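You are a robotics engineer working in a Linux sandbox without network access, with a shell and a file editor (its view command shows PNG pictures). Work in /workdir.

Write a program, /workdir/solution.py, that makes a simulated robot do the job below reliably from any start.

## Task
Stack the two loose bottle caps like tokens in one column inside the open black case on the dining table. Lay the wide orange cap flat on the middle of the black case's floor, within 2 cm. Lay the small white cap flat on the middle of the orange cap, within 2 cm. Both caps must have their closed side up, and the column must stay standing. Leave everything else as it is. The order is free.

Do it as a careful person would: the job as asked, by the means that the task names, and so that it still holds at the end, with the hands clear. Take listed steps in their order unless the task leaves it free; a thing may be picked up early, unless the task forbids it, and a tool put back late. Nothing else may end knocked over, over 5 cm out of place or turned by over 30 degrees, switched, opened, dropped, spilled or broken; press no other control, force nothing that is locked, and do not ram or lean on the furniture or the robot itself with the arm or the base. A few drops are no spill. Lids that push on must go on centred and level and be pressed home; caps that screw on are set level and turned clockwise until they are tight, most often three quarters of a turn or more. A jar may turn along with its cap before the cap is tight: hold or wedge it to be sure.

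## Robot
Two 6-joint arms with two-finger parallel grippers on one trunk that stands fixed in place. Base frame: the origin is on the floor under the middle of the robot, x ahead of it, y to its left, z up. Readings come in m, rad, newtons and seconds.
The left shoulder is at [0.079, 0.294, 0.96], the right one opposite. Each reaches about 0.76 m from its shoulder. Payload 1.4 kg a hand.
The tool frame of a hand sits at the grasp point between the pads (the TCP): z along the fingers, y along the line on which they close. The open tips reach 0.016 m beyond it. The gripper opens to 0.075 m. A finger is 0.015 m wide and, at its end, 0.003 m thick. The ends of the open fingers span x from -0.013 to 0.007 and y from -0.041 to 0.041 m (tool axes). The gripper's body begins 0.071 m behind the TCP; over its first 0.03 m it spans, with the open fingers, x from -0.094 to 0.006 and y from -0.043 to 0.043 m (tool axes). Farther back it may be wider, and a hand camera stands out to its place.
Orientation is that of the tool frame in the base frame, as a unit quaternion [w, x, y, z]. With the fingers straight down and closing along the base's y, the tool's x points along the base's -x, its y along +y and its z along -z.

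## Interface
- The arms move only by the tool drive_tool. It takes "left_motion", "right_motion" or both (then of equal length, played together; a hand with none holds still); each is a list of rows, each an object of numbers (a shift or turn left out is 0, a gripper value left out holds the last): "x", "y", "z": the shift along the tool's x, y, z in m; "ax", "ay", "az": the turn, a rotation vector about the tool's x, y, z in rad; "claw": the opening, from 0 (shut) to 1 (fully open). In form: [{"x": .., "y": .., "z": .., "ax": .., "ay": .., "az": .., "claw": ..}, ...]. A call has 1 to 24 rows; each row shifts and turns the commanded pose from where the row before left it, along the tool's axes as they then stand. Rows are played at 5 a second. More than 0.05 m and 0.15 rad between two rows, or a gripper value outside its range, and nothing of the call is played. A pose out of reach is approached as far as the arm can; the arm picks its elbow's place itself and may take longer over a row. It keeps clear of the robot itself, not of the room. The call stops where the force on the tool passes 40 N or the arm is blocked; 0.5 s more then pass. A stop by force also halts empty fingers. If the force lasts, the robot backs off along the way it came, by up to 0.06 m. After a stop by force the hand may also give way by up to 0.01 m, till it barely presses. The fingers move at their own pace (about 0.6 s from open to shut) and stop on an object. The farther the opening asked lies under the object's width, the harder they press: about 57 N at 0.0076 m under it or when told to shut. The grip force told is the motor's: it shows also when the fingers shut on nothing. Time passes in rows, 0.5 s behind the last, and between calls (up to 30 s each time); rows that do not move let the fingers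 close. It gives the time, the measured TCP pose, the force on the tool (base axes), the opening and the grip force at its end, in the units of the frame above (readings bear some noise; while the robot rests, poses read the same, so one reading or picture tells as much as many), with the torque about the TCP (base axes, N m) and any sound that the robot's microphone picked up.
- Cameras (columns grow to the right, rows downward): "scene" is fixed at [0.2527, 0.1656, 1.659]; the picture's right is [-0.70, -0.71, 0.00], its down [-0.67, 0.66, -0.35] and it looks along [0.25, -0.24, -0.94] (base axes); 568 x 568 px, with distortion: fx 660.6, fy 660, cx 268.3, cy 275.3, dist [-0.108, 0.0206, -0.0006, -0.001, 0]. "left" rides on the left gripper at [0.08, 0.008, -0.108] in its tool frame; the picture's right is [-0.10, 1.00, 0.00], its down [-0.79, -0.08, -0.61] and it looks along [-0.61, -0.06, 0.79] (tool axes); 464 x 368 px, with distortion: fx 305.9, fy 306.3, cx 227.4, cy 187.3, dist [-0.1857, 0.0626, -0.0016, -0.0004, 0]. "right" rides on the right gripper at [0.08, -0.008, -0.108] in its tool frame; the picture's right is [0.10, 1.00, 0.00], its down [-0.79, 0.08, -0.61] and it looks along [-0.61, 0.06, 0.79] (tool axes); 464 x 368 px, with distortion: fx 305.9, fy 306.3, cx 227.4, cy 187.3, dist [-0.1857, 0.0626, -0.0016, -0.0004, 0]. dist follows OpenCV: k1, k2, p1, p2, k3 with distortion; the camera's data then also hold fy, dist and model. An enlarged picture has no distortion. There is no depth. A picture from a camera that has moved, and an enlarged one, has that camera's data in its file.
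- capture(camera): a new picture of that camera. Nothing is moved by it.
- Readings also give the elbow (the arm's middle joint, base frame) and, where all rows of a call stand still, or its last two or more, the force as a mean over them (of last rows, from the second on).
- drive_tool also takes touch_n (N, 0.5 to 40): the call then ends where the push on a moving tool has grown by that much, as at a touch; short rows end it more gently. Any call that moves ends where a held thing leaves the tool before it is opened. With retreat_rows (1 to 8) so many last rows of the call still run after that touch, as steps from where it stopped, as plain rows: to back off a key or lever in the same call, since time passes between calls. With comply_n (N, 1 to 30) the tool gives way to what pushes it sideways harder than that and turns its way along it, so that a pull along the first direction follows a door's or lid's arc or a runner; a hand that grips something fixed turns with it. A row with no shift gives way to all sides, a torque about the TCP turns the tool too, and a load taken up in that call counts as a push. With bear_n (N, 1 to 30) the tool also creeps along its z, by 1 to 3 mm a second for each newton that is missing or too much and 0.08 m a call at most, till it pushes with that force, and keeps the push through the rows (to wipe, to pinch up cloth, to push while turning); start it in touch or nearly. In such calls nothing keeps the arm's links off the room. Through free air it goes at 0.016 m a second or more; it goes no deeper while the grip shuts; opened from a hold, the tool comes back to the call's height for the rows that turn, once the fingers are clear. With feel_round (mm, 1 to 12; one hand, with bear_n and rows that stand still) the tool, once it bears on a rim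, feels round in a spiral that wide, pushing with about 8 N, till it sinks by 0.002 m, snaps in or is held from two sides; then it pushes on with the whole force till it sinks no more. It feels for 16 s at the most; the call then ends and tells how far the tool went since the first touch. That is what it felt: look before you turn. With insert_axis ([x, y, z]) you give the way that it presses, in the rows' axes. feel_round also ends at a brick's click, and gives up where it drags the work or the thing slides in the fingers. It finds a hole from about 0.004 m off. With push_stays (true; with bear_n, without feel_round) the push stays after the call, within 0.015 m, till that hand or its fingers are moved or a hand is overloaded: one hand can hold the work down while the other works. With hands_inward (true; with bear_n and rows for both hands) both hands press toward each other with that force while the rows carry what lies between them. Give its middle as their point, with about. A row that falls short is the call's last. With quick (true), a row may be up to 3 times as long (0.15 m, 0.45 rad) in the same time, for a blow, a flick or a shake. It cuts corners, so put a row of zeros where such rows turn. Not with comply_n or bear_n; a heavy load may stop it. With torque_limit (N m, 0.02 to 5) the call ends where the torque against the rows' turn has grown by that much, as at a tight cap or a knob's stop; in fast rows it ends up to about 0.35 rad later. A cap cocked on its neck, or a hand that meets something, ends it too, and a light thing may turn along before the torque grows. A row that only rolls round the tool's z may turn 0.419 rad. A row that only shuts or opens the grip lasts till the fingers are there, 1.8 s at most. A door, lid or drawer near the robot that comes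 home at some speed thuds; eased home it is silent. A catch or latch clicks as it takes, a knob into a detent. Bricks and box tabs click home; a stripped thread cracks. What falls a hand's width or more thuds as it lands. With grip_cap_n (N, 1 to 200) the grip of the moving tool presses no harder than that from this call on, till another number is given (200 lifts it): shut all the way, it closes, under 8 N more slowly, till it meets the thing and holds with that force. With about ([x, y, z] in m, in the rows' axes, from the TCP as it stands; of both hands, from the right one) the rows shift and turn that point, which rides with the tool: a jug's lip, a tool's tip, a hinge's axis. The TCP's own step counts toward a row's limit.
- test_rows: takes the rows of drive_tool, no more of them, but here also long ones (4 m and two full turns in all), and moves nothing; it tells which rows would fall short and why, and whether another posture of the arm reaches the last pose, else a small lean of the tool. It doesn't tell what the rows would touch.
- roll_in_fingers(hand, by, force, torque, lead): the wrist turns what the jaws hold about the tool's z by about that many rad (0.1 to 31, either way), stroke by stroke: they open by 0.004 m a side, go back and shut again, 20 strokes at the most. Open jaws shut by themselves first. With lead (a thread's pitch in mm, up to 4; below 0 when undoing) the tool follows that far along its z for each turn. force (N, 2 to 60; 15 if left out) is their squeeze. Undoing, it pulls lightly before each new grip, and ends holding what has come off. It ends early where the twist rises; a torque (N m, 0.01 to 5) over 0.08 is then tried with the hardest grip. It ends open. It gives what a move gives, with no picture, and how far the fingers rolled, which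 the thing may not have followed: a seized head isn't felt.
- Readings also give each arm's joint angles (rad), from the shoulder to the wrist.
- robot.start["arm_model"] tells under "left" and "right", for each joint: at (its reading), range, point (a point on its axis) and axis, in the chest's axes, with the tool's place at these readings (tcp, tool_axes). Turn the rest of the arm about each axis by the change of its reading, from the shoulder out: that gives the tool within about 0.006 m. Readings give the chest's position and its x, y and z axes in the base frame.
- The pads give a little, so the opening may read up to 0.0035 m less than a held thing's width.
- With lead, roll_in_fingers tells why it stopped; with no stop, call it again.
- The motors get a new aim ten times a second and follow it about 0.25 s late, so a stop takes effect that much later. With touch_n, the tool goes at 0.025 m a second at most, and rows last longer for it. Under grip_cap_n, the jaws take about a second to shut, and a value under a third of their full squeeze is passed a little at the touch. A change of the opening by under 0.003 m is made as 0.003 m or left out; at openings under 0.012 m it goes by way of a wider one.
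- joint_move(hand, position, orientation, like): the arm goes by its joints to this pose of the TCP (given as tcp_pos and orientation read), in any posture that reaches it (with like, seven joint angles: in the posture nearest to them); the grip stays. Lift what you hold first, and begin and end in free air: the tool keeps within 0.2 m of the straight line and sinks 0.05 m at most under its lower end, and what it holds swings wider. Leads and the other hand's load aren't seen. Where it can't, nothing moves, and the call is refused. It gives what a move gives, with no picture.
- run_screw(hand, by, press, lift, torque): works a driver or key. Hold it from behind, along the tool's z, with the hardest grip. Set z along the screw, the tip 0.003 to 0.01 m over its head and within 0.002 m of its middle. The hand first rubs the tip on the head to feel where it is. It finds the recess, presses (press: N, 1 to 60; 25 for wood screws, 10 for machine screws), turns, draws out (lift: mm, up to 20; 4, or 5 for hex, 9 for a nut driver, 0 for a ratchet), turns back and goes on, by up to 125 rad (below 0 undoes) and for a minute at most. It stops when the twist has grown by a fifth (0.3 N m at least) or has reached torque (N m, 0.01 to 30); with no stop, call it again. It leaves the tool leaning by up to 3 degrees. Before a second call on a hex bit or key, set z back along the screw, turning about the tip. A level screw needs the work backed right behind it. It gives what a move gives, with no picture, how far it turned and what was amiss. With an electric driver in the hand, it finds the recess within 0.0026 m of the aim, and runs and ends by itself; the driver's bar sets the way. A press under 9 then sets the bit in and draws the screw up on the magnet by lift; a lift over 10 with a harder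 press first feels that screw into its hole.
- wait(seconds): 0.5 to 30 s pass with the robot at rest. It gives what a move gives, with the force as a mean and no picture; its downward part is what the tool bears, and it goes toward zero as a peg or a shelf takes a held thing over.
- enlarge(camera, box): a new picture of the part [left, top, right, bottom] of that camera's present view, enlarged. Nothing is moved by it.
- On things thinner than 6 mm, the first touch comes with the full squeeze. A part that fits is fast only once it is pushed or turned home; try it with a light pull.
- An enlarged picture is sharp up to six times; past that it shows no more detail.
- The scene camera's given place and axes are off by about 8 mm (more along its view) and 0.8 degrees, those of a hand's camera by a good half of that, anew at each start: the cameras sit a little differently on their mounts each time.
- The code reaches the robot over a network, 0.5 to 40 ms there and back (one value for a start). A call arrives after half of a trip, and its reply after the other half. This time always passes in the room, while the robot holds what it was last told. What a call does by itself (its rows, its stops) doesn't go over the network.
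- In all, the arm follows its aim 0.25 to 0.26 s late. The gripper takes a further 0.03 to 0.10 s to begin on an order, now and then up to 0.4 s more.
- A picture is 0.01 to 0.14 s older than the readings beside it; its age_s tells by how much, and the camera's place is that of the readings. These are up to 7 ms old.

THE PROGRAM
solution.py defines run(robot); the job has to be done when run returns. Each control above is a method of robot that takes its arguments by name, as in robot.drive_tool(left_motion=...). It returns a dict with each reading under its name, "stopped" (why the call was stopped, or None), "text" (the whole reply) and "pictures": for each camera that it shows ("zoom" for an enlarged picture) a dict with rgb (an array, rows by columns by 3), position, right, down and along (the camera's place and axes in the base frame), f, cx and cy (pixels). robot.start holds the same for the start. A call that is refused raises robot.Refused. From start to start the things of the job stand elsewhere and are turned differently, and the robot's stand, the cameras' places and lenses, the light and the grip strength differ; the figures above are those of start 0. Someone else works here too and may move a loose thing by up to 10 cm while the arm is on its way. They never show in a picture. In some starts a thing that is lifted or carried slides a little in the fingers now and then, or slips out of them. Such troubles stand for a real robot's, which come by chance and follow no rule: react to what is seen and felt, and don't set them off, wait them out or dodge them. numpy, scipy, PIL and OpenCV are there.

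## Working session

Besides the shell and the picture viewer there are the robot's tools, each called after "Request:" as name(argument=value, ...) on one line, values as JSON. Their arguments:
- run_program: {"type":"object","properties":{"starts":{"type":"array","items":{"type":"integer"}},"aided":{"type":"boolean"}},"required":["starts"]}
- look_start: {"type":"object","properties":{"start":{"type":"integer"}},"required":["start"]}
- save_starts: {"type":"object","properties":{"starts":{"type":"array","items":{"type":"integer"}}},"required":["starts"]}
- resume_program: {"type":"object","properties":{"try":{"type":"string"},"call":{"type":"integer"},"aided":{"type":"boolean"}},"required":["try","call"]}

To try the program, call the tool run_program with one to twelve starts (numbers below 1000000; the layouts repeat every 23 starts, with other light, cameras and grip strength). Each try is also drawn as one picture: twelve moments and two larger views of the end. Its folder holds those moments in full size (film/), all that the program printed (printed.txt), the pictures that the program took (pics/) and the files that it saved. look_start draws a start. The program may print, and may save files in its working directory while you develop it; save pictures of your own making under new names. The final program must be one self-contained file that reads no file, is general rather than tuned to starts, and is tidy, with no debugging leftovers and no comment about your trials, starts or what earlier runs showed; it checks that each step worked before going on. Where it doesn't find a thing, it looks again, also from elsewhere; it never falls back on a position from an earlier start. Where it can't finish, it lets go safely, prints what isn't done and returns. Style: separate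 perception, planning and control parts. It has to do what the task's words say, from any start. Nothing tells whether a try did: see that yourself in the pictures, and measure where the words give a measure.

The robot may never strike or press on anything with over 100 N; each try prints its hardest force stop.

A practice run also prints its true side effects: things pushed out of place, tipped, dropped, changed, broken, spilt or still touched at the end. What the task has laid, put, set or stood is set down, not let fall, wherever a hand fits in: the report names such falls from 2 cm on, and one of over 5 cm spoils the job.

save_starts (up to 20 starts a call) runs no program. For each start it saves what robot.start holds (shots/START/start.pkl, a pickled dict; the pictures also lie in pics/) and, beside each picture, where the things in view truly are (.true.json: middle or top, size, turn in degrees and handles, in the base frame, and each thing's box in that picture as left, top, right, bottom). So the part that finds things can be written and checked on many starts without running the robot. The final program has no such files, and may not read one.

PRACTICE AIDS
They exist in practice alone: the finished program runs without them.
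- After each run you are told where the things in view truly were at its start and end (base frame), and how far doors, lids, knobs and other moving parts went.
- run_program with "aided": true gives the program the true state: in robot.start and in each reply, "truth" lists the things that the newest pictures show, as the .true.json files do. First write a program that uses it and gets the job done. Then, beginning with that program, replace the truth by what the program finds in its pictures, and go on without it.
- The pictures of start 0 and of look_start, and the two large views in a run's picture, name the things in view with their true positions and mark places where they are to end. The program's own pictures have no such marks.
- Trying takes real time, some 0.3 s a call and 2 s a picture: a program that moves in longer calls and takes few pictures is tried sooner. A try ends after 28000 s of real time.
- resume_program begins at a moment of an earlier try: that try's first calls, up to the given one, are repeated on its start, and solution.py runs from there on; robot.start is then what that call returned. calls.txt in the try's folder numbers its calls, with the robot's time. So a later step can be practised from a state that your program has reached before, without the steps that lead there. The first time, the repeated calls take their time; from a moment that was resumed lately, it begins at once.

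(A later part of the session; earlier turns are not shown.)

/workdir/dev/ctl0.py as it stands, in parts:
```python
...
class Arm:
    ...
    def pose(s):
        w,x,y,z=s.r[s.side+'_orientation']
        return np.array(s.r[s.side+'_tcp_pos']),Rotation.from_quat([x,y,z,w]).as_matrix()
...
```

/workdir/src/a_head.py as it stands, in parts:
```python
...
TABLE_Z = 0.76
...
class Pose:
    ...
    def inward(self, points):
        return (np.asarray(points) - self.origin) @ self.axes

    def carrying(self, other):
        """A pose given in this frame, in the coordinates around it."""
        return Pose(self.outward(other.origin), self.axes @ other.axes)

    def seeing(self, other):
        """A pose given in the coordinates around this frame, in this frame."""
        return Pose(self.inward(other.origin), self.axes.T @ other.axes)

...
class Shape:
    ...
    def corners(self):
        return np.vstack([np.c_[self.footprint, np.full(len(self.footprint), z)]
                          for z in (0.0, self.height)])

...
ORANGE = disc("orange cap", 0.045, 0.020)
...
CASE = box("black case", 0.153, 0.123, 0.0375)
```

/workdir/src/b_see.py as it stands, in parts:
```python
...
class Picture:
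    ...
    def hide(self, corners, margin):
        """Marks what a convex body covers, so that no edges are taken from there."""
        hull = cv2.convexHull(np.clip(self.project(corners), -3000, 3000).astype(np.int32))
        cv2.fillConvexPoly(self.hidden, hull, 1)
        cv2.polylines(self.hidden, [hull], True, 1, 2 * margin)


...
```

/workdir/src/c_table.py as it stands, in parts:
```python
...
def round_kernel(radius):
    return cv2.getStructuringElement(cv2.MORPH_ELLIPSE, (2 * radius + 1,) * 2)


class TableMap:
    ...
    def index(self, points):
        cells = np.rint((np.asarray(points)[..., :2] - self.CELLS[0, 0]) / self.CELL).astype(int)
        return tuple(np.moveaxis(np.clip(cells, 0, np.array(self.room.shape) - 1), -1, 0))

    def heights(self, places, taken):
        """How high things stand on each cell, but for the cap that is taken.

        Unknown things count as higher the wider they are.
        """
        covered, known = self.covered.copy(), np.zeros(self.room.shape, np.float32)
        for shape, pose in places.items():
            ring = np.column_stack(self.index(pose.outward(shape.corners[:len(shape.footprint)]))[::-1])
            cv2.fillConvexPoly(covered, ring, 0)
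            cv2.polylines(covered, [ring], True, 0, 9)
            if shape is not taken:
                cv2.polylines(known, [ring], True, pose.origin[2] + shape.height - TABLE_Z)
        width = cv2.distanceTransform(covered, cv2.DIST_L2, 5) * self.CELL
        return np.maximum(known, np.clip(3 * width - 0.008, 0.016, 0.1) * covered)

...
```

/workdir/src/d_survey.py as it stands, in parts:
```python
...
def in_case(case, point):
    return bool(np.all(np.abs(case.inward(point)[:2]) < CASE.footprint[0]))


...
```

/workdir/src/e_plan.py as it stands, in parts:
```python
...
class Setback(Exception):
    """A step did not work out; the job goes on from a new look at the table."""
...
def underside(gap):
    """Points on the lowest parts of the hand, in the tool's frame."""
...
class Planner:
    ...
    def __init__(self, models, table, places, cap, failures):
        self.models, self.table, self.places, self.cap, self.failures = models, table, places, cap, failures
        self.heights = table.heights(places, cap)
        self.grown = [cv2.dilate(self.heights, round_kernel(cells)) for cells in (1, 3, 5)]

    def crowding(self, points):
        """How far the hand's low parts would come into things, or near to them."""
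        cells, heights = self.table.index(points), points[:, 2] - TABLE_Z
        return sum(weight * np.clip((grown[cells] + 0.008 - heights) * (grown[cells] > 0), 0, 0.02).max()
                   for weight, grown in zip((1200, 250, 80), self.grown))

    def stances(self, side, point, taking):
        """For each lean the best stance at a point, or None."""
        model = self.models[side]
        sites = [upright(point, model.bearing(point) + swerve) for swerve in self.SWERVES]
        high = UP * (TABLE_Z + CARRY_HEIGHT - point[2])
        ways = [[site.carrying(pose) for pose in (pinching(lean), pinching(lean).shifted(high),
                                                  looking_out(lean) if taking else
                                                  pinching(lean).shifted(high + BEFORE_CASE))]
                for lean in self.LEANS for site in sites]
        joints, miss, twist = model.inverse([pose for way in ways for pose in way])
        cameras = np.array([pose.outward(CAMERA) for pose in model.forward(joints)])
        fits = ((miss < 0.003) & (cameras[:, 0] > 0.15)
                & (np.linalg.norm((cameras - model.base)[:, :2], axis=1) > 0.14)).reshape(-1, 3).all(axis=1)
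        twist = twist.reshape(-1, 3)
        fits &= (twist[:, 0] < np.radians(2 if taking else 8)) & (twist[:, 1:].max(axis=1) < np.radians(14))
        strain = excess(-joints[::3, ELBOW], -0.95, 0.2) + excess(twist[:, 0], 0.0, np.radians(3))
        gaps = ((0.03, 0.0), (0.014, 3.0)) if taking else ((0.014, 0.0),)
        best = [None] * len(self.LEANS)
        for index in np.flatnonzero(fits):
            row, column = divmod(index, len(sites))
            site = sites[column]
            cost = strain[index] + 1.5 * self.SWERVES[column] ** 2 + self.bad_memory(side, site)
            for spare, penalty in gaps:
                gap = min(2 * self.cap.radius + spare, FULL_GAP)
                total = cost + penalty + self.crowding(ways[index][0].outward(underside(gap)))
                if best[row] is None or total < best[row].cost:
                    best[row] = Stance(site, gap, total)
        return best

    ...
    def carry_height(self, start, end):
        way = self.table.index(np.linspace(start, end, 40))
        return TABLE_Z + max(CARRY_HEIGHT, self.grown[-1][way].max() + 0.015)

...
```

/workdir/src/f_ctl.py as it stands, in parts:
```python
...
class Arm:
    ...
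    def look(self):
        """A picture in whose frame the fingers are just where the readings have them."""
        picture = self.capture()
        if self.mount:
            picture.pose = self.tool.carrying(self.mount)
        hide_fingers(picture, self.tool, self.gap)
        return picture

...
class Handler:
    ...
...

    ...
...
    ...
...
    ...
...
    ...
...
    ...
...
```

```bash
    """Carries out one transfer, steering by the hand's camera."""

    def __init__(self, arm, transfer, places):
        self.arm, self.plan, self.cap, self.places = arm, transfer, transfer.cap, places
        self.site = transfer.take.site      # where the hand works, as its camera sees it
        self.held = None                    # the cap in the tool's frame

    def find(self, picture, shape, expected, spread, tilt):
        fit = locate(picture, shape, expected, spread, tilt)
        trace("find", shape, picture, fit, expected)
        return fit.pose if fit.merit > 0.5 and fit.visible > 0.25 else None

    # ---- Taking ----

    def sight_cap(self, spread, tilt):
        seen = self.find(self.arm.look(), self.cap, self.site, spread, tilt)
        if seen is None:
            raise Setback(f"the {self.cap.name} is not where it was")
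        self.site = seen

    def take(self):
        arm, grasp = self.arm, pinching(self.plan.lean)
        arm.move(self.site.carrying(looking_out(self.plan.lean)), tolerance=0.015)
        if arm.mount is None:
            arm.calibrate()
        if abs(arm.gap - self.plan.take.gap) > 0.003:
            arm.set_gap(self.plan.take.gap)
        self.sight_cap(0.02, 0.04)
        arm.move(self.site.carrying(grasp.shifted(HOVER)), CARRY_PACE)
        self.sight_cap(0.008, 0.03)
        spare = (arm.gap - 2 * self.cap.radius) / 2
        for _ in range(3):
            if abs(self.site.inward(arm.tool.origin)[1]) < spare - 0.005:
                break
            arm.move(self.site.carrying(grasp.shifted(HOVER)), FINE_PACE, 0.002)
            self.sight_cap(0.004, 0.01)
        for slack in (1.0, 1.0, 1.3, 1.6, 2.0):
            arm.move(self.site.carrying(grasp), FINE_PACE, tries=1)
            self.sight_cap(0.004, 0.01)
            error = self.site.inward(arm.tool.outward(PINCH)) - UP * PINCH_HEIGHT
            trace("grasp", error)
            if np.all(np.abs(error) < slack * np.array([0.003, 0.004, 0.0025])):
                break
        else:
            raise Setback(f"the fingers did not get round the {self.cap.name}")
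        arm.set_gap(0.0)
        seen = arm.tool.seeing(self.site)
        self.held = Pose(seen.origin * [1, 0, 1], leaning(np.arctan2(seen.axes[0, 2], seen.axes[2, 2]) + np.pi).T)
        self.check_hold()

    def check_hold(self):
        if not -0.007 < self.arm.gap - 2 * self.cap.radius < 0.003:
            raise Setback(f"the {self.cap.name} is not in the fingers")

    # ---- Carrying ----

    def look_with_cap(self):
        """A picture with the held cap marked as hiding; notes how that lies in the fingers now."""
        self.check_hold()
        picture, tool = self.arm.look(), self.arm.tool
        fit = locate_held(picture, self.cap, tool.carrying(self.held))
        trace("held", self.cap, picture, fit, tool.carrying(self.held))
        if fit.merit > 0.5:
            self.held = tool.seeing(fit.pose)
        picture.hide(tool.carrying(self.held).outward(self.cap.corners), 3)
        return picture

    def holding_at(self, shift):
        """The tool's pose that holds the cap flat, shifted from the site."""
        return self.site.carrying(upright(shift)).carrying(self.held.seeing(upright(np.zeros(3))))

    def cap_on_site(self):
        """The held cap's middle and its lowest point's height, in the site's frame."""
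        cap = self.site.seeing(self.arm.tool.carrying(self.held))
        return cap.origin[:2], cap.outward(self.cap.corners)[:, 2].min()

    def sight_target(self, spread, tilt):
        """Corrects the site by what lies there; tells whether that was seen."""
        picture, onto = self.look_with_cap(), self.plan.onto
        for landmark in dict.fromkeys((onto, CASE)):
            relation = self.plan.put.site.seeing(self.places[landmark])
            seen = self.find(picture, landmark, self.site.carrying(relation), spread, tilt)
            if seen:
                heading = self.site.axes[:, 0]
                site = seen.carrying(relation.seeing(upright(np.zeros(3))))
                self.site = site.turned(site.axes[:, 2] * np.arctan2(*site.inward(site.origin + heading)[1::-1]))
                return True
        return False

    def carry(self):
        arm, plan = self.arm, self.plan
        arm.move(self.holding_at(UP * (plan.height - plan.take.site.origin[2])), FINE_PACE, 0.005)
        self.look_with_cap()
        lift = UP * (plan.height - plan.put.site.origin[2])
        if plan.onto is None:
            self.site = plan.put.site.shifted(UP * (self.site.origin - plan.take.site.origin)[2])
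            arm.move(self.holding_at(lift), CARRY_PACE)
            return
        self.site = plan.put.site
        arm.move(self.holding_at(lift + BEFORE_CASE), CARRY_PACE)
        if not self.sight_target(0.02, 0.05):
            raise Setback(f"the {plan.onto.name} is not where it was")
        arm.move(self.holding_at(lift), CARRY_PACE)
        if not self.sight_target(0.006, 0.02):
            raise Setback(f"the {plan.onto.name} is not where it was")

    # ---- Putting down ----

    def lower(self, doubt):
        """Sinks in small steps till the cap stands; doubt is how well the site's height is known."""
        arm, step = self.arm, 0.003
        height = wanted = self.cap_on_site()[1]
        poses = [arm.tool.shifted(-self.site.axes[:, 2] * step * count) for count in range(24)]
        postures = arm.model.inverse(poses, ELBOW_FOR_AIMS)[0]
        for change in np.diff(postures, axis=0):
            arm.advance(change, FINE_PACE)
            wanted, height = wanted - step, self.cap_on_site()[1]
            trace("lower", wanted, self.cap_on_site())
            if height < 0.002 - doubt or (height < doubt and height - wanted > 0.005):
                break
            if height - wanted > 0.016:
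                raise Setback(f"the {self.cap.name} met something on its way down")
        ease = round(max(height - wanted - 0.002, 0.0) / step)
        if ease:
            arm.command(arm.aim - ease * change, FINE_PACE)

    def put(self):
        arm, doubt = self.arm, 0.004 if self.plan.onto else 0.012
        for slack in (1.0, 1.4, 2.0):
            middle, lowest = self.cap_on_site()
            slant = self.site.inward(arm.tool.outward(self.held.origin))[2] - lowest
            arm.move(self.holding_at(UP * (0.008 + doubt + slant)), FINE_PACE, tries=1)
            if self.plan.onto is ORANGE:
                self.sight_target(0.004, 0.01)
            trace("low", self.cap_on_site())
            if np.linalg.norm(self.cap_on_site()[0]) < 0.005 * slack:
                break
        self.check_hold()
        self.lower(doubt)
        self.let_go()

    def let_go(self):
        self.held = None
        self.arm.set_gap(self.arm.gap + 0.014)
        self.arm.rise(TABLE_Z + 0.09, FINE_PACE)

    def put_back(self, site):
        """Returns the held cap to where it was taken."""
        lift = UP * (self.plan.height - self.plan.take.site.origin[2])
        self.arm.rise(self.plan.height + PINCH_HEIGHT)
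        self.site = site
        self.arm.move(self.holding_at(lift), CARRY_PACE)
        self.arm.move(self.holding_at(UP * 0.014), FINE_PACE)
        self.lower(0.006)
        self.let_go()

    def run(self):
        self.take()
        home = self.site
        try:
            self.carry()
            self.put()
        except Setback:
            if self.held and self.arm.gap > self.cap.radius:
                self.put_back(home)
            raise
E
cat > src/g_job.py <<'E'


# =============================================================================
# The job
# =============================================================================

ROUNDS = 12


class Job:
    def __init__(self, robot):
        self.robot = robot
        self.arms = {side: Arm(robot, side) for side in ("left", "right")}
        self.table, self.places, self.failures = None, {}, []

    def look_from_above(self):
        picture = Picture(self.robot.capture(camera="scene")["pictures"]["scene"])
        self.table = TableMap(picture)
        self.places = survey_from_above(self.robot, picture, (CASE, WHITE, ORANGE))
        return len(self.places) == 3

    def survey(self):
        """Finds the three things, if need be with the arms farther aside or by the hands' cameras."""
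        for bearing in (0.7, 1.1):
            for arm in self.arms.values():
                arm.swing(bearing)
            if self.look_from_above():
                return
        for arm in self.arms.values():
            for bearing in (0.0, -0.5, -0.9):
                if len(self.places) < 3:
                    arm.swing(bearing, radius=0.32, z=0.96, lean=np.radians(15))
                    self.places = {**survey_by_hand(arm.look(), self.places), **self.places}
            arm.park()

    def advance(self):
        """Looks at the table and makes the next transfer; tells whether the job is done."""
        self.survey()
        trace("places", self.places)
        for shape in (CASE, ORANGE):
            if shape not in self.places:
                raise Setback(f"the {shape.name} was not found")
        move = next_move(self.places)
        if move is None:
            return True
        cap, onto, aside = move
        if cap not in self.places:
            raise Setback(f"the {cap.name} was not found")
        models = {side: arm.model for side, arm in self.arms.items()}
        plan = Planner(models, self.table, self.places, cap, self.failures).transfer(onto, aside)
        trace("plan", plan)
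        print(f"The {plan.side} hand moves the {cap.name} to the {plan.onto.name if plan.onto else 'bare table'}.")
        try:
            Handler(self.arms[plan.side], plan, self.places).run()
        except Setback:
            self.failures += [(plan.side, plan.take.site), (plan.side, plan.put.site)]
            raise
        return False

    def report(self):
        for cap, onto in ((ORANGE, CASE), (WHITE, ORANGE)):
            distance = offset(self.places, cap, onto)
            if distance < 0.02:
                print(f"The {cap.name} lies {1000 * distance:.0f} mm from the middle of the {onto.name}.")
            else:
                print(f"Not done: the {cap.name} is not on the middle of the {onto.name}.")


def run(robot):
    job = Job(robot)
    for _ in range(ROUNDS):
        try:
            if job.advance():
                break
        except Setback as setback:
            print(f"Setback: {setback}.")
    job.report()
E
python - <<'E'
s=open('/workdir/src/b_see.py').read()
s=s.replace('''    def __init__(self, data):
        self.rgb = np.asarray(data["rgb"], np.float32)
''','''    def __init__(self, data, shrink=1):
        self.rgb = cv2.resize(np.asarray(data["rgb"], np.float32), None, fx=1 / shrink, fy=1 / shrink,
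                              interpolation=cv2.INTER_AREA)
''').replace('''data["f"])], float)
        self.centre = np.array([data["cx"], data["cy"]], float)''','''data["f"])]) / shrink
        self.centre = (np.array([data["cx"], data["cy"]]) + 0.5) / shrink - 0.5''').replace('''+ 15.0)
''','''+ 15.0)
        self.usual_brightness = np.median(self.logs.mean(axis=-1))
''')
open('/workdir/src/b_see.py','w').write(s)
E
cat > dev/harness.py <<'E'


# ---- development only ----
import pickle, sys, time, traceback
np.set_printoptions(precision=1, suppress=True, linewidth=220)
_log = {'f': None, 'ims': [], 'robot': None, 'rec': []}
def _w(*a): print(f"[{_log['robot'].t:6.1f}]", *a, file=_log['f'], flush=True)
def _snap(label, picture, pose, pts, crop):
    im = (255 * (np.clip(picture.rgb, 0, 255) / 255) ** 0.7).astype(np.uint8)
    cs, _ = cv2.findContours(picture.hidden, cv2.RETR_LIST, cv2.CHAIN_APPROX_NONE); cv2.drawContours(im, cs, -1, (255, 0, 255), 1)
    for p in np.clip(picture.project(pose.outward(pts)), -2000, 2000): cv2.circle(im, (int(p[0] * 8), int(p[1] * 8)), 7, (0, 255, 0), -1, cv2.LINE_AA, 3)
    im = cv2.resize(im, (464, 368), interpolation=cv2.INTER_AREA)
    cv2.putText(im, f"{_log['robot'].t:.0f} " + label, (5, 360), 0, 0.9, (255, 255, 0), 2); _log['ims'].append(im)
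def trace(kind, *a):
    if kind in ('zoom', 'find', 'held'):
        shape, picture, fit = a[:3]
        d = a[3].seeing(fit.pose) if len(a) > 3 else fit.pose
        _w(kind, shape.name, f'sup {fit.support:.2f} vis {fit.visible:.2f}', 'd', d.origin * 1000, np.degrees(turn_vector(d.axes)), 'at', fit.pose.origin * 1000, f'tilt {np.degrees(fit.pose.tilt):.1f}')
        _snap(f'{kind} {shape.name[0]} {fit.merit:.2f}', picture, fit.pose, silhouette(picture, shape)(fit.pose)[0][::2], shape is not CASE)
        _log['rec'].append((kind, shape.name, _log['robot'].t, _log['robot'].npic, picture.pose.origin, picture.pose.axes, np.packbits(picture.hidden), (fit.pose.origin, fit.pose.axes), (a[3].origin, a[3].axes) if len(a) > 3 else None))
    elif kind == 'fingers':
        arm, picture, fit = a; _w(kind, f'{fit.support:.2f}', arm.tool.inward(fit.pose.origin) * 1000)
        _snap(f'fingers {fit.support:.2f}', picture, fit.pose, np.vstack([spread_along(finger(FINGER_OUTLINE, sd, .075), np.ones(5), 20)[0] for sd in (-1, 1)]), False)
    elif kind == 'move':
        arm, pose, goal, twist = a; _w('  move', arm.side, pose.origin * 1000, 'err', (arm.tool.origin - pose.origin) * 1000, f'elbow {goal[2]:.2f} twist {np.degrees(twist):.1f} gap {arm.gap * 1000:.1f}', 'F', arm.reading[arm.side + '_wrist_force'])
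    elif kind == 'plan':
        p = a[0]; hd = lambda s: np.degrees(np.arctan2(s.site.axes[1, 0], s.site.axes[0, 0]))
        _w('PLAN', p.cap.name, p.onto and p.onto.name, p.side, f'lean {np.degrees(p.lean):.0f} take {hd(p.take):.0f} ({p.take.cost:.1f}, gap {p.take.gap:.3f}) put {hd(p.put):.0f} ({p.put.cost:.1f}) h {p.height:.3f} cost {p.cost:.1f}', p.put.site.origin * 1000)
    elif kind == 'places': _w('PLACES', {k.name: (v.origin * 1000).round(0).tolist() for k, v in a[0].items()})
    elif kind == 'stop': _w('STOP', a[0], [l for l in a[1].split('\n') if not l.startswith(('left_', 'right_', 'chest', 't:'))])
    elif kind == 'grasp': _w('grasp err', a[0] * 1000)
    elif kind == 'lower': _w('  lower', f'want {a[0] * 1000:.1f} is {a[1][1] * 1000:.1f}', a[1][0] * 1000, _log['robot'].tr())
    elif kind == 'low': _w('low', a[0][0] * 1000, f'{a[0][1] * 1000:.1f}')
    else: _w(kind, *a)
class _Robot:
    def __init__(s, r): s.r = r; s.start = r.start; s.Refused = r.Refused; s.t = 0.0; s.truth = None; s.npic = 0
    def tr(s): return ''
    def __getattr__(s, name):
        def call(**kw):
            out = getattr(s.r, name)(**kw); s.t = out.get('t', s.t); s.npic += bool(out.get('pictures'))
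            odd = [l for l in out['text'].split('\n') if any(k in l.lower() for k in ('sound', 'thud', 'click', 'heard'))]
            if odd: _w('SOUND', odd)
            if 'truth' in out and out.get('pictures'):
                _w('    truth', {t['name'][:3]: (t.get('centre') or t.get('top'), t.get('tilt')) for t in out['truth'] if t['name'][:3] in ('det', 'lot', 'bla')})
            return out
        return call
_run = run
def run(robot):
    _log.update(f=open('out.txt', 'w'), ims=[], rec=[], robot=_Robot(robot))
    import builtins
    def both(*a, **k):
        builtins.print(*a, **k)
        if 'file' not in k and a and a[0].startswith(('Setback', 'Not', 'The')): builtins.print('>>>', *a, file=_log['f'], flush=True)
    globals()['print'] = both
    try: _run(_log['robot'])
    except Exception: traceback.print_exc(file=_log['f']); raise
    finally:
        ims = _log['ims']; _log['f'].close(); pickle.dump(_log['rec'], open('rec.pkl', 'wb'))
        for k in range(0, len(ims), 30):
            part = [cv2.resize(i, (310, 246), interpolation=cv2.INTER_AREA) for i in ims[k:k + 30]]
            while len(part) % 6: part.append(np.zeros_like(part[0]))
            cv2.imwrite(f'seen{k // 30}.jpg', np.vstack([np.hstack(part[i:i + 6]) for i in range(0, len(part), 6)])[:, :, ::-1])
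E
cat > dev/build.sh <<'E'
#!/bin/bash
cd /workdir
if [ "$1" = final ]; then cat src/[a-g]_*.py | grep -v '^ *trace(' > solution.py; else cat src/[a-g]_*.py dev/harness.py > solution.py; fi
python -c "import ast;ast.parse(open('/workdir/solution.py').read())" && wc -l solution.py
E
chmod +x dev/build.sh; dev/build.sh
sed -i "s/^for f in ('a_head','b_see','c_table').*/for f in sorted(glob.glob('\/workdir\/src\/[a-g]_*.py')): exec(compile(open(f).read(),f,'exec'))\ndef trace(*a): pass/" dev/common.py
cat > dev/t7.py <<'E'
exec(open('/workdir/dev/common.py').read())
NM={ORANGE:'detergent bottle cap',WHITE:'lotion bottle cap',CASE:'storage case'}
hd=lambda s: np.degrees(np.arctan2(s.site.axes[1,0],s.site.axes[0,0]))
for n in range(23):
    r=pickle.load(open(f'shots/{n}/start.pkl','rb')); tr={'truth':json.load(open(glob.glob(f'shots/{n}/pics/*scene*.true.json')[0]))['things']}
    pic=Picture(r['pictures']['scene']); models={s:ArmModel(r['arm_model'][s],np.array(r['chest position'])) for s in ('left','right')}
    places=settled({sh:candidates(pic,sh,1e-4)[0].pose for sh in (CASE,ORANGE,WHITE)},pic.pose.origin); table=TableMap(pic)
    for it in range(5):
        mv=next_move(places)
        if mv is None: break
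        t0=time.time()
        try: p=Planner(models,table,places,mv[0],[]).transfer(*mv[1:])
        except Setback as e: print(n,e); break
        m=models[p.side]
        print(f'{n:2d} {p.cap.name[0]}>{(p.onto.name if p.onto else "table")[0]} {p.side:5s} lean {np.degrees(p.lean):.0f} take R{level_distance(p.take.site.origin,m.base):.3f} sw{hd(p.take)-np.degrees(m.bearing(p.take.site.origin)):4.0f} c{p.take.cost:4.1f} g{p.take.gap:.3f} put R{level_distance(p.put.site.origin,m.base):.3f} sw{hd(p.put)-np.degrees(m.bearing(p.put.site.origin)):4.0f} c{p.put.cost:4.1f} h{p.height:.3f} tot {p.cost:.1f} {time.time()-t0:.1f}s')
        places[p.cap]=upright(p.put.site.origin)
E
python dev/t7.py
```

```text
1299 solution.py
 0 o>b right lean 37 take R0.511 sw   0 c 0.0 g0.075 put R0.626 sw -15 c 1.2 h0.820 tot 1.5 0.2s
 0 w>o right lean 37 take R0.613 sw  30 c 4.9 g0.043 put R0.626 sw   0 c 4.8 h0.820 tot 10.0 0.1s
 1 o>b right lean 40 take R0.456 sw  30 c 0.4 g0.075 put R0.635 sw  15 c 1.1 h0.820 tot 2.6 0.2s
 1 w>o right lean 40 take R0.557 sw   0 c 0.0 g0.059 put R0.635 sw   0 c 4.6 h0.820 tot 5.6 0.2s
 2 o>b right lean 37 take R0.532 sw  -0 c 0.0 g0.075 put R0.625 sw   0 c 0.8 h0.820 tot 1.0 0.2s
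 2 w>o right lean 40 take R0.631 sw   0 c 0.0 g0.059 put R0.625 sw   0 c 4.5 h0.820 tot 5.5 0.1s
 3 o>b right lean 28 take R0.479 sw   0 c 0.0 g0.075 put R0.570 sw  15 c 0.1 h0.820 tot 0.1 0.2s
 3 w>o right lean 31 take R0.578 sw  30 c 0.4 g0.059 put R0.570 sw   0 c 4.2 h0.820 tot 4.6 0.2s
 4 o>b right lean 28 take R0.502 sw -15 c 0.1 g0.075 put R0.521 sw  -0 c 0.0 h0.820 tot 0.1 0.2s
 4 w>o left  lean 31 take R0.323 sw   0 c 0.0 g0.059 put R0.590 sw   0 c 4.2 h0.820 tot 4.2 0.2s
 5 o>b right lean 37 take R0.573 sw   0 c 0.0 g0.075 put R0.612 sw -15 c 0.8 h0.820 tot 1.0 0.1s
 5 w>t left  lean 34 take R0.611 sw   0 c 0.1 g0.059 put R0.549 sw   0 c 0.0 h0.820 tot 0.1 2.9s
 5 w>o right lean 34 take R0.549 sw   0 c 0.0 g0.059 put R0.612 sw   0 c 4.6 h0.820 tot 4.6 0.1s
 6 o>b right lean 25 take R0.503 sw  60 c 4.1 g0.075 put R0.501 sw -15 c 0.1 h0.820 tot 4.3 0.2s
 6 w>o right lean 34 take R0.604 sw -15 c 0.1 g0.059 put R0.501 sw   0 c 4.3 h0.820 tot 4.4 0.1s
 7 o>b right lean 34 take R0.472 sw   0 c 0.0 g0.075 put R0.606 sw   0 c 0.0 h0.820 tot 0.0 0.2s
 7 w>o right lean 34 take R0.571 sw   0 c 0.0 g0.059 put R0.606 sw   0 c 4.3 h0.820 tot 4.3 0.1s
 8 o>b right lean 46 take R0.477 sw   0 c 0.0 g0.075 put R0.650 sw -30 c 1.7 h0.820 tot 5.7 0.2s
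 8 w>o right lean 43 take R0.576 sw   0 c 0.0 g0.059 put R0.650 sw -15 c 8.0 h0.820 tot 10.3 0.2s
 9 o>b right lean 37 take R0.489 sw   0 c 0.0 g0.075 put R0.605 sw -30 c 1.1 h0.820 tot 1.4 0.2s
 9 w>o right lean 34 take R0.587 sw  -0 c 0.0 g0.059 put R0.605 sw -15 c 4.5 h0.820 tot 4.5 0.1s
10 o>b left  lean 37 take R0.306 sw -15 c 0.1 g0.075 put R0.625 sw  15 c 1.2 h0.820 tot 1.5 0.2s
10 w>o left  lean 37 take R0.338 sw   0 c 0.0 g0.059 put R0.625 sw   0 c 4.7 h0.820 tot 4.9 0.1s
11 o>b right lean 34 take R0.582 sw   0 c 0.0 g0.075 put R0.538 sw   0 c 0.0 h0.820 tot 0.0 0.2s
11 w>o left  lean 46 take R0.518 sw  30 c 0.4 g0.059 put R0.664 sw   0 c 5.0 h0.820 tot 9.5 0.2s
12 o>b left  lean 28 take R0.298 sw -15 c 0.1 g0.075 put R0.583 sw   0 c 0.4 h0.820 tot 0.5 0.1s
12 w>o left  lean 28 take R0.357 sw   0 c 0.0 g0.059 put R0.583 sw   0 c 4.1 h0.820 tot 4.1 0.1s
13 o>b left  lean 28 take R0.299 sw -15 c 0.1 g0.075 put R0.583 sw   0 c 0.2 h0.853 tot 0.3 0.2s
13 w>o left  lean 28 take R0.331 sw   0 c 0.0 g0.059 put R0.583 sw   0 c 4.1 h0.820 tot 4.1 0.2s
14 o>b left  lean 40 take R0.510 sw   0 c 0.0 g0.075 put R0.639 sw -15 c 0.7 h0.820 tot 1.7 0.1s
14 w>o left  lean 40 take R0.550 sw   0 c 0.0 g0.059 put R0.639 sw  -0 c 4.9 h0.820 tot 5.9 0.1s
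15 o>b left  lean 40 take R0.321 sw -30 c 4.8 g0.075 put R0.636 sw   0 c 0.1 h0.875 tot 5.9 0.2s
15 w>o left  lean 40 take R0.366 sw -45 c 0.9 g0.059 put R0.636 sw   0 c 4.7 h0.834 tot 6.6 0.1s
16 o>b right lean 31 take R0.545 sw   0 c 0.0 g0.075 put R0.579 sw   0 c 0.0 h0.820 tot 0.0 0.2s
16 w>o left  lean 31 take R0.426 sw   0 c 0.0 g0.059 put R0.590 sw   0 c 4.2 h0.820 tot 4.2 0.1s
17 o>b left  lean 31 take R0.359 sw   0 c 0.0 g0.075 put R0.522 sw   0 c 0.0 h0.820 tot 0.0 0.2s
17 w>o right lean 25 take R0.552 sw  30 c 0.4 g0.059 put R0.485 sw   0 c 3.8 h0.820 tot 4.2 0.2s
18 o>b right lean 28 take R0.482 sw   0 c 0.0 g0.075 put R0.502 sw  -0 c 0.0 h0.820 tot 0.0 0.2s
18 w>o right lean 28 take R0.576 sw   0 c 0.0 g0.059 put R0.502 sw  -0 c 4.0 h0.820 tot 4.0 0.2s
19 o>b right lean 34 take R0.559 sw   0 c 0.0 g0.075 put R0.589 sw  -0 c 0.0 h0.820 tot 0.0 0.1s
19 w>o left  lean 34 take R0.327 sw   0 c 0.0 g0.059 put R0.611 sw   0 c 4.5 h0.820 tot 4.5 0.1s
20 o>b left  lean 40 take R0.296 sw -30 c 1.5 g0.075 put R0.628 sw  15 c 0.1 h0.875 tot 2.6 0.2s
20 w>o left  lean 37 take R0.338 sw  15 c 0.1 g0.059 put R0.628 sw   0 c 5.0 h0.851 tot 5.4 0.1s
21 o>b right lean 25 take R0.544 sw   0 c 0.0 g0.075 put R0.550 sw   0 c 0.3 h0.820 tot 0.3 0.2s
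21 w>o left  lean 40 take R0.393 sw   0 c 0.0 g0.059 put R0.643 sw   0 c 5.4 h0.820 tot 6.4 0.1s
22 o>b left  lean 19 take R0.255 sw -30 c 4.5 g0.059 put R0.549 sw   0 c 0.4 h0.868 tot 5.7 0.1s
22 w>o left  lean 22 take R0.308 sw   0 c 0.0 g0.059 put R0.549 sw   0 c 3.5 h0.820 tot 3.8 0.2s
```

```bash
cd /workdir && python - <<'E'
s=open('src/f_ctl.py').read()
a=s.index('    def sight_target('); b=s.index('    def carry(self):')
s=s[:a]+'''    def sight_target(self, landmark, spread, tilt):
        """Corrects the site by a thing that lies there; tells whether that was seen."""
        picture, planned = self.look_with_cap(), self.plan.put.site
        if landmark is not CASE:
            hide_near_walls(picture, self.site.carrying(planned.seeing(self.places[CASE])))
        seen = self.find(picture, landmark, self.site.carrying(planned.seeing(self.places[landmark])), spread, tilt)
        if seen:
            self.site = seen.carrying(self.places[landmark].seeing(planned))
        return seen is not None

'''+s[b:]
s=s.replace('''        if not self.sight_target(0.02, 0.05):
            raise Setback(f"the {plan.onto.name} is not where it was")''','''        if not self.sight_target(CASE, 0.02, 0.05):
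            raise Setback(f"the {CASE.name} is not where it was")''')
s=s.replace("self.sight_target(0.006, 0.02)","self.sight_target(plan.onto, 0.006, 0.02)").replace("self.sight_target(0.004, 0.01)","self.sight_target(ORANGE, 0.004, 0.01)")
s=s.replace('''        seen = self.find(self.arm.look(), self.cap, self.site, spread, tilt)
''','''        picture, case = self.arm.look(), self.places[CASE]
        if in_case(case, self.plan.take.site.origin):
            hide_near_walls(picture, self.site.carrying(self.plan.take.site.seeing(case)))
        seen = self.find(picture, self.cap, self.site, spread, tilt)
''')
open('src/f_ctl.py','w').write(s)
s=open('src/b_see.py').read()
s+='''

def hide_near_walls(picture, case):
    """Marks the case's walls that stand between the camera and its inside."""
    camera = case.inward(picture.pose.origin)
    for first, second in ((0, 1), (1, 2), (2, 3), (3, 0)):
        outward = (CASE.footprint[first] + CASE.footprint[second]) / 2
        if camera[:2] @ outward > outward @ outward:
            picture.hide(case.outward(CASE.corners[[first, second, first + 4, second + 4]]), 4)
'''
open('src/b_see.py','w').write(s)
s=open('src/c_table.py').read()
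s=s.replace('''    def heights(self, places, taken):
        """How high things stand on each cell, but for the cap that is taken.
''','''    def heights(self, places, but_for):
        """How high things stand on each cell, leaving out some of the known ones.
''').replace("if shape is not taken:","if shape not in but_for:")
open('src/c_table.py','w').write(s)
s=open('src/e_plan.py').read()
s=s.replace('''        self.heights = table.heights(places, cap)
        self.grown = [cv2.dilate(self.heights, round_kernel(cells)) for cells in (1, 3, 5)]
''','''        self.obstacles = {}
        for onto in (None, ORANGE):
            heights = table.heights(places, (cap, onto))
            self.obstacles[onto] = [cv2.dilate(heights, round_kernel(cells)) for cells in (1, 3, 5)]
''').replace("def crowding(self, points):","def crowding(self, points, under):").replace("zip((1200, 250, 80), self.grown))","zip((1200, 250, 80), self.obstacles[under]))")
s=s.replace("self.grown[-1][way]","self.obstacles[None][-1][way]").replace(".outward(underside(gap)))",".outward(underside(gap)), under)")
s=s.replace('''        best = [None] * len(self.LEANS)
''','''        under = ORANGE if point[2] > TABLE_Z + ORANGE.height / 2 else None
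        best = [None] * len(self.LEANS)
''')
open('src/e_plan.py','w').write(s)
E
dev/build.sh
```

```text
1311 solution.py
```

Request:
run_program(starts=[0])

```text
start 0: the program ran to its end; ended at 89 s after 70 calls; force stops 0; side effects: none; picture: runs/010_start0/film.png
truly, at the start (base frame, m): detergent bottle cap middle [0.439, 0.043, 0.77], turned -45.0 degrees; black case top [0.639, -0.076, 0.764], turned -163.0 degrees; lotion bottle cap middle [0.51, 0.114, 0.769], turned -45.0 degrees; aa battery middle [0.39, 0.135, 0.767], turned -45.0 degrees; plastic carrier bag middle [0.524, 0.387, 0.806]; storage case middle [0.639, -0.076, 0.779], turned -163.0 degrees; overshoe pouch middle [0.731, 0.201, 0.769], turned -105.0 degrees
truly, at the end (base frame, m): detergent bottle cap middle [0.642, -0.076, 0.774], turned -69.0 degrees; black case top [0.639, -0.076, 0.764], turned -163.0 degrees; lotion bottle cap middle [0.644, -0.076, 0.793], turned -70.0 degrees; plastic carrier bag middle [0.524, 0.387, 0.806]; aa battery middle [0.39, 0.135, 0.767], turned -45.0 degrees
The right hand moves the orange cap to the black case.
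The right hand moves the white cap to the orange cap.
The orange cap lies 2 mm from the middle of the black case.
The white cap lies 2 mm from the middle of the orange cap.
```

```bash
cd /workdir && cut -c1-200 runs/010_start0/out.txt; ls runs/010_start0 runs/010_start0/pics | head -70; cat runs/010_start0/pics/*zoom.json | head -c 900
```

```text
[   2.5]   move left [ 281.8  486.9 1000. ] err [-0.  -2.   0.7] elbow 1.91 twist 0.0 gap 75.0 F [3.2, 2.9, 3.3]
[   6.1]   move right [ 281.8 -486.7 1000. ] err [-2.6 -0.9  3.1] elbow 1.91 twist 0.0 gap 75.0 F [2.4, -0.1, 1.6]
[   6.1] zoom black case sup 0.95 vis 1.00 d [642.3 -76.3 764.3] [-0.  -0.  16.8] at [642.3 -76.3 764.3] tilt 0.0
[   6.1] zoom white cap sup 1.00 vis 1.00 d [507.5 115.9 768.8] [-0.  0.  0.] at [507.5 115.9 768.8] tilt 0.0
[   6.1] zoom orange cap sup 1.00 vis 1.00 d [435.7  44.9 772.7] [ 0. -0.  0.] at [435.7  44.9 772.7] tilt 0.0
[   6.1] PLACES {'black case': [644.0, -78.0, 760.0], 'orange cap': [438.0, 43.0, 760.0], 'white cap': [510.0, 115.0, 760.0]}
[   6.1] PLAN orange cap black case right lean 37 take 42 (0.0, gap 0.075) put 21 (0.8) h 0.820 cost 1.1 [644.2 -77.5 764. ]
>>> The right hand moves the orange cap to the black case.
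[  13.2]   move right [401.3   9.5 885. ] err [ 1.8  2.3 -4.7] elbow 1.59 twist 0.0 gap 75.0 F [1.4, 0.0, -0.3]
[  20.9] fingers 0.94 [ 0.6 -1.7  2.1]
[  20.9] find orange cap sup 0.99 vis 1.00 d [ 3.9  4.7 -0.4] [ 1.9 -0.2 -0. ] at [438.1  49.2 759.6] tilt 1.9
[  22.3]   move right [426.9  36.3 822.4] err [-1.3 -3.8  0.8] elbow 1.75 twist 0.0 gap 74.7 F [0.8, 0.7, 2.9]
[  22.3] find orange cap sup 0.97 vis 1.00 d [-0.3 -2.2  1.1] [ 0.9  0.  -0. ] at [439.3  47.4 760.6] tilt 2.8
[  23.6]   move right [434.9  42.  781.5] err [-1.6 -2.1 -1.7] elbow 1.73 twist 0.0 gap 74.7 F [-4.6, -3.5, 2.4]
[  23.6] find orange cap sup 0.88 vis 1.00 d [-1.3 -0.9  0.6] [ 0.1 -0.   0. ] at [439.   45.9 761.2] tilt 3.0
[  23.6] grasp err [-1.4  0.3 -2.3]
[  28.7]   move right [437.2  38.7 840.9] err [-1.7 -1.4 -3.1] elbow 1.68 twist 0.0 gap 44.3 F [0.5, 1.0, -2.6]
[  28.7] held orange cap sup 1.00 vis 0.68 d [-0.4  0.1  0.3] [ 0.1 -0.   0. ] at [438.7  41.7 818.3] tilt 3.1
[  31.6]   move right [592.3 -97.3 839.5] err [-0.3 -0.4  3.7] elbow 1.27 twist 0.0 gap 44.3 F [-6.3, -2.5, -0.6]
[  31.6] held orange cap sup 1.00 vis 0.69 d [-0.9  0.1  0.3] [-0.   0.2  0. ] at [596.4 -96.  824. ] tilt 0.4
[  31.6] find black case sup 0.92 vis 0.62 d [1.7 2.8 0.1] [ 3.  -0.7 -2.5] at [645.  -74.3 760.1] tilt 3.1
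[  33.0]   move right [640.8 -80.2 839.1] err [1.7 1.1 1.3] elbow 0.82 twist 0.0 gap 44.3 F [-12.6, -4.7, -0.2]
[  33.0] held orange cap sup 1.00 vis 0.68 d [-0.4  0.   0.2] [0.  0.2 0. ] at [646.5 -76.6 821.5] tilt 3.0
[  33.0] find black case sup 0.96 vis 0.41 d [-0.9  2.2  0. ] [-0.1  0.4 -0.1] at [643.6 -72.4 760.2] tilt 3.0
[  34.8]   move right [639.9 -75.7 795.3] err [-2.1 -0.7 -3.7] elbow 0.88 twist 0.0 gap 44.3 F [-14.0, -6.4, 1.7]
[  34.8] low [-2.3 -0.1] 8.3
[  35.5]   lower want 5.3 is 3.5 [-3.8 -0.1] 
[  36.2]   lower want 2.3 is 3.3 [-3.5  0. ] 
[  37.2]   lower want -0.7 is 1.4 [-2.6 -0.3] 
[  37.9]   lower want -3.7 is 1.4 [-2.2  0.1] 
[  41.8]   move right [638.4 -75.4 850. ] err [-0.9  0.  -8.9] elbow 0.77 twist 0.0 gap 58.2 F [-1.6, -0.7, -1.3]
[  42.5]   move right [638.4 -75.4 850. ] err [1.  1.2 4.9] elbow 0.77 twist 0.0 gap 58.2 F [0.5, -0.1, -1.8]
[  43.5]   move right [639.4 -74.2 890. ] err [1.1 0.2 3.2] elbow 0.61 twist 0.0 gap 58.2 F [-8.1, -3.3, -0.1]
[  48.8]   move right [ 281.8 -486.7 1000. ] err [ 1.  -0.5  0.2] elbow 1.91 twist 0.0 gap 58.2 F [0.8, -1.6, 0.6]
[  48.8] zoom black case sup 0.93 vis 1.00 d [642.4 -76.4 764.1] [-0.  -0.  16.9] at [642.4 -76.4 764.1] tilt 0.0
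[  48.8] zoom white cap sup 1.00 vis 1.00 d [507.4 115.9 769. ] [-0.  0.  0.] at [507.4 115.9 769. ] tilt 0.0
[  48.8] zoom orange cap sup 1.00 vis 1.00 d [639.3 -74.2 776.1] [ 0.  0. -0.] at [639.3 -74.2 776.1] tilt 0.0
[  48.8] PLACES {'black case': [644.0, -78.0, 760.0], 'orange cap': [645.0, -77.0, 764.0], 'white cap': [510.0, 115.0, 760.0]}
[  48.8] PLAN white cap orange cap right lean 37 take 43 (0.0, gap 0.059) put 21 (0.3) h 0.820 cost 0.6 [644.7 -77.5 784. ]
>>> The right hand moves the white cap to the orange cap.
[  57.8]   move right [473.3  81.5 885. ] err [ 2.4 -0.8  0.3] elbow 0.77 twist 0.0 gap 58.2 F [-10.7, -9.1, -2.4]
[  57.8] find white cap sup 1.00 vis 1.00 d [3.  3.6 0.5] [ 0.9  0.3 -0. ] at [509.8 120.1 760.5] tilt 1.0
[  59.2]   move right [498.4 108.1 823.5] err [ 0.7 -0.3  0.2] elbow 1.02 twist 0.0 gap 58.2 F [-6.9, -7.8, 0.7]
[  59.2] find white cap sup 0.99 vis 1.00 d [-1.1  0.8  0.2] [0.8 0.  0. ] at [508.4 120.  760.7] tilt 1.7
[  60.5]   move right [503.9 114.9 781.6] err [ 2.8 -1.8  0.5] elbow 0.99 twist 0.0 gap 58.2 F [-2.7, -3.9, 0.8]
[  60.5] find white cap sup 0.88 vis 1.00 d [-0.6 -3.8  1.6] [ 0.2 -0.3  0. ] at [510.6 116.8 762.3] tilt 1.9
[  60.5] grasp err [ 1.5  0.5 -1. ]
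[  65.6]   move right [508.7 111.4 842.2] err [-1.4 -1.  -7.4] elbow 0.89 twist 0.0 gap 28.3 F [3.8, 2.7, -1.8]
[  66.3]   move right [508.7 111.4 842.2] err [0.7 1.  3.4] elbow 0.89 twist 0.0 gap 28.3 F [-2.8, -0.8, -1.1]
[  66.3] held white cap sup 0.78 vis 0.57 d [-6.2 -0.2  4.3] [ 0.  -4.3  0. ] at [508.5 111.9 829.9] tilt 4.9
[  69.5]   move right [599.9 -94.2 835.6] err [-2.6 -0.1 -3.5] elbow 1.04 twist 0.0 gap 28.3 F [6.7, 3.1, 0.2]
[  69.5] held white cap sup 1.00 vis 0.61 d [ 4.4  0.3 -3.7] [0.1 4.4 0. ] at [599.2 -93.7 812.8] tilt 5.0
[  69.5] find black case sup 0.91 vis 0.78 d [1.7 2.  0.9] [ 2.8 -0.7 -2.9] at [645.2 -75.2 760.9] tilt 2.9
[  70.8]   move right [642.3 -80.3 839.8] err [0.2 0.1 4.2] elbow 0.78 twist 0.0 gap 28.3 F [-12.8, -4.2, -0.1]
[  70.8] held white cap sup 1.00 vis 0.61 d [ 1.1  0.1 -0.4] [ 0.1 -0.4  0. ] at [647.1 -77.6 824.6] tilt 3.6
[  70.8] find orange cap sup 0.97 vis 1.00 d [-2.4  2.2  0.8] [-0.3  0.4 -0. ] at [643.4 -73.1 765.8] tilt 2.7
[  72.2]   move right [639.5 -76.9 817.6] err [ 0.1 -1.3  1.4] elbow 0.80 twist 0.0 gap 28.3 F [-3.4, -1.4, 1.6]
[  72.2] held white cap sup 1.00 vis 0.61 d [ 0.1  0.  -0.1] [ 0.1 -0.  -0. ] at [644.  -75.6 799.5] tilt 3.2
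[  72.2] find orange cap sup 0.80 vis 0.82 d [-2.5  0.6  1.5] [ 0.1  0.  -0. ] at [641.  -72.5 767.3] tilt 2.8
[  72.2] low [ 2.1 -2.4] 12.2
[  73.1]   lower want 9.2 is 9.2 [ 2.2 -1.8] 
[  73.8]   lower want 6.2 is 6.2 [ 2.3 -1.7] 
[  74.5]   lower want 3.2 is 4.6 [ 3.3 -1.7] 
[  75.2]   lower want 0.2 is 1.3 [ 3.2 -1.3] 
[  76.0]   lower want -2.8 is -1.9 [ 3.3 -1.3] 
[  76.7]   lower want -5.8 is -2.5 [ 4.5 -0.9] 
[  79.9]   move right [641.6 -75.2 850. ] err [-1.7 -0.5 -6.1] elbow 0.72 twist 0.0 gap 42.3 F [-1.5, -1.2, -2.4]
[  80.8]   move right [639.9 -75.7 890. ] err [ 1.9  0.8 10.1] elbow 0.50 twist 0.1 gap 42.3 F [-11.6, -4.6, -0.5]
[  81.5]   move right [639.9 -75.7 890. ] err [ -1.7  -0.7 -10.2] elbow 0.50 twist 0.1 gap 42.3 F [0.4, 0.5, 0.7]
[  87.1]   move right [ 281.8 -486.7 1000. ] err [-2.2  2.6 -0.5] elbow 1.91 twist 0.0 gap 42.3 F [2.4, 0.8, 0.9]
[  87.1] zoom black case sup 0.95 vis 1.00 d [642.4 -76.4 764.1] [-0.  -0.  16.9] at [642.4 -76.4 764.1] tilt 0.0
[  87.1] zoom white cap sup 0.97 vis 1.00 d [646.3 -76.3 786.8] [ 0.  0. -0.] at [646.3 -76.3 786.8] tilt 0.0
[  87.1] zoom orange cap sup 1.00 vis 0.79 d [637.9 -72.  781.8] [ 0.  0. -0.] at [637.9 -72.  781.8] tilt 0.0
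[  87.1] PLACES {'black case': [644.0, -78.0, 760.0], 'orange cap': [646.0, -77.0, 764.0], 'white cap': [648.0, -77.0, 784.0]}
>>> The orange cap lies 2 mm from the middle of the black case.
>>> The white cap lies 2 mm from the middle of the orange cap.
runs/010_start0:
calls.txt
film
film.png
out.txt
pics
printed.txt
rec.pkl
seen0.jpg
solution.py

runs/010_start0/pics:
000_left.json
000_left.png
000_right.json
000_right.png
000_scene.json
000_scene.png
004_scene.json
004_scene.png
005_zoom.json
005_zoom.png
006_zoom.json
006_zoom.png
007_zoom.json
007_zoom.png
012_right.json
012_right.png
014_right.json
014_right.png
015_right.json
015_right.png
017_right.json
017_right.png
019_right.json
019_right.png
023_right.json
023_right.png
025_right.json
025_right.png
028_right.json
028_right.png
042_scene.json
042_scene.png
043_zoom.json
043_zoom.png
044_zoom.json
044_zoom.png
045_zoom.json
045_zoom.png
049_right.json
049_right.png
051_right.json
051_right.png
053_right.json
053_right.png
058_right.json
058_right.png
061_right.json
061_right.png
063_right.json
063_right.png
065_right.json
065_right.png
080_scene.json
080_scene.png
081_zoom.json
081_zoom.png
082_zoom.json
082_zoom.png
{"position": [0.2527, 0.1656, 1.659], "right": [-0.7006, -0.7135, 0.0], "down": [-0.6688, 0.6567, -0.3487], "along": [0.2488, -0.2443, -0.9372], "f": 1592.8, "cx": 449.0, "cy": 461.6, "age_s": 0.102}{"position": [0.2527, 0.1656, 1.659], "right": [-0.7006, -0.7135, 0.0], "down": [-0.6688, 0.6567, -0.3487], "along": [0.2488, -0.2443, -0.9372], "f": 3855.0, "cx": 896.7, "cy": -167.9, "age_s": 0.085}{"position": [0.2527, 0.1656, 1.659], "right": [-0.7006, -0.7135, 0.0], "down": [-0.6688, 0.6567, -0.3487], "along": [0.2488, -0.2443, -0.9372], "f": 3876.3, "cx": 468.5, "cy": -168.5, "age_s": 0.08}{"position":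 [0.2527, 0.1656, 1.659], "right": [-0.7006, -0.7135, 0.0], "down": [-0.6688, 0.6567, -0.3487], "along": [0.2488, -0.2443, -0.9372], "f": 1592.8, "cx": 449.0, "cy": 461.6, "age_s": 0.095}{"position": [0.2527, 0.1656, 1.659], "right": [-0.7006, -0.7135, 0.0], "down": [-0.6688, 0.6567, -0.34
```

View /workdir/runs/010_start0/seen0.jpg

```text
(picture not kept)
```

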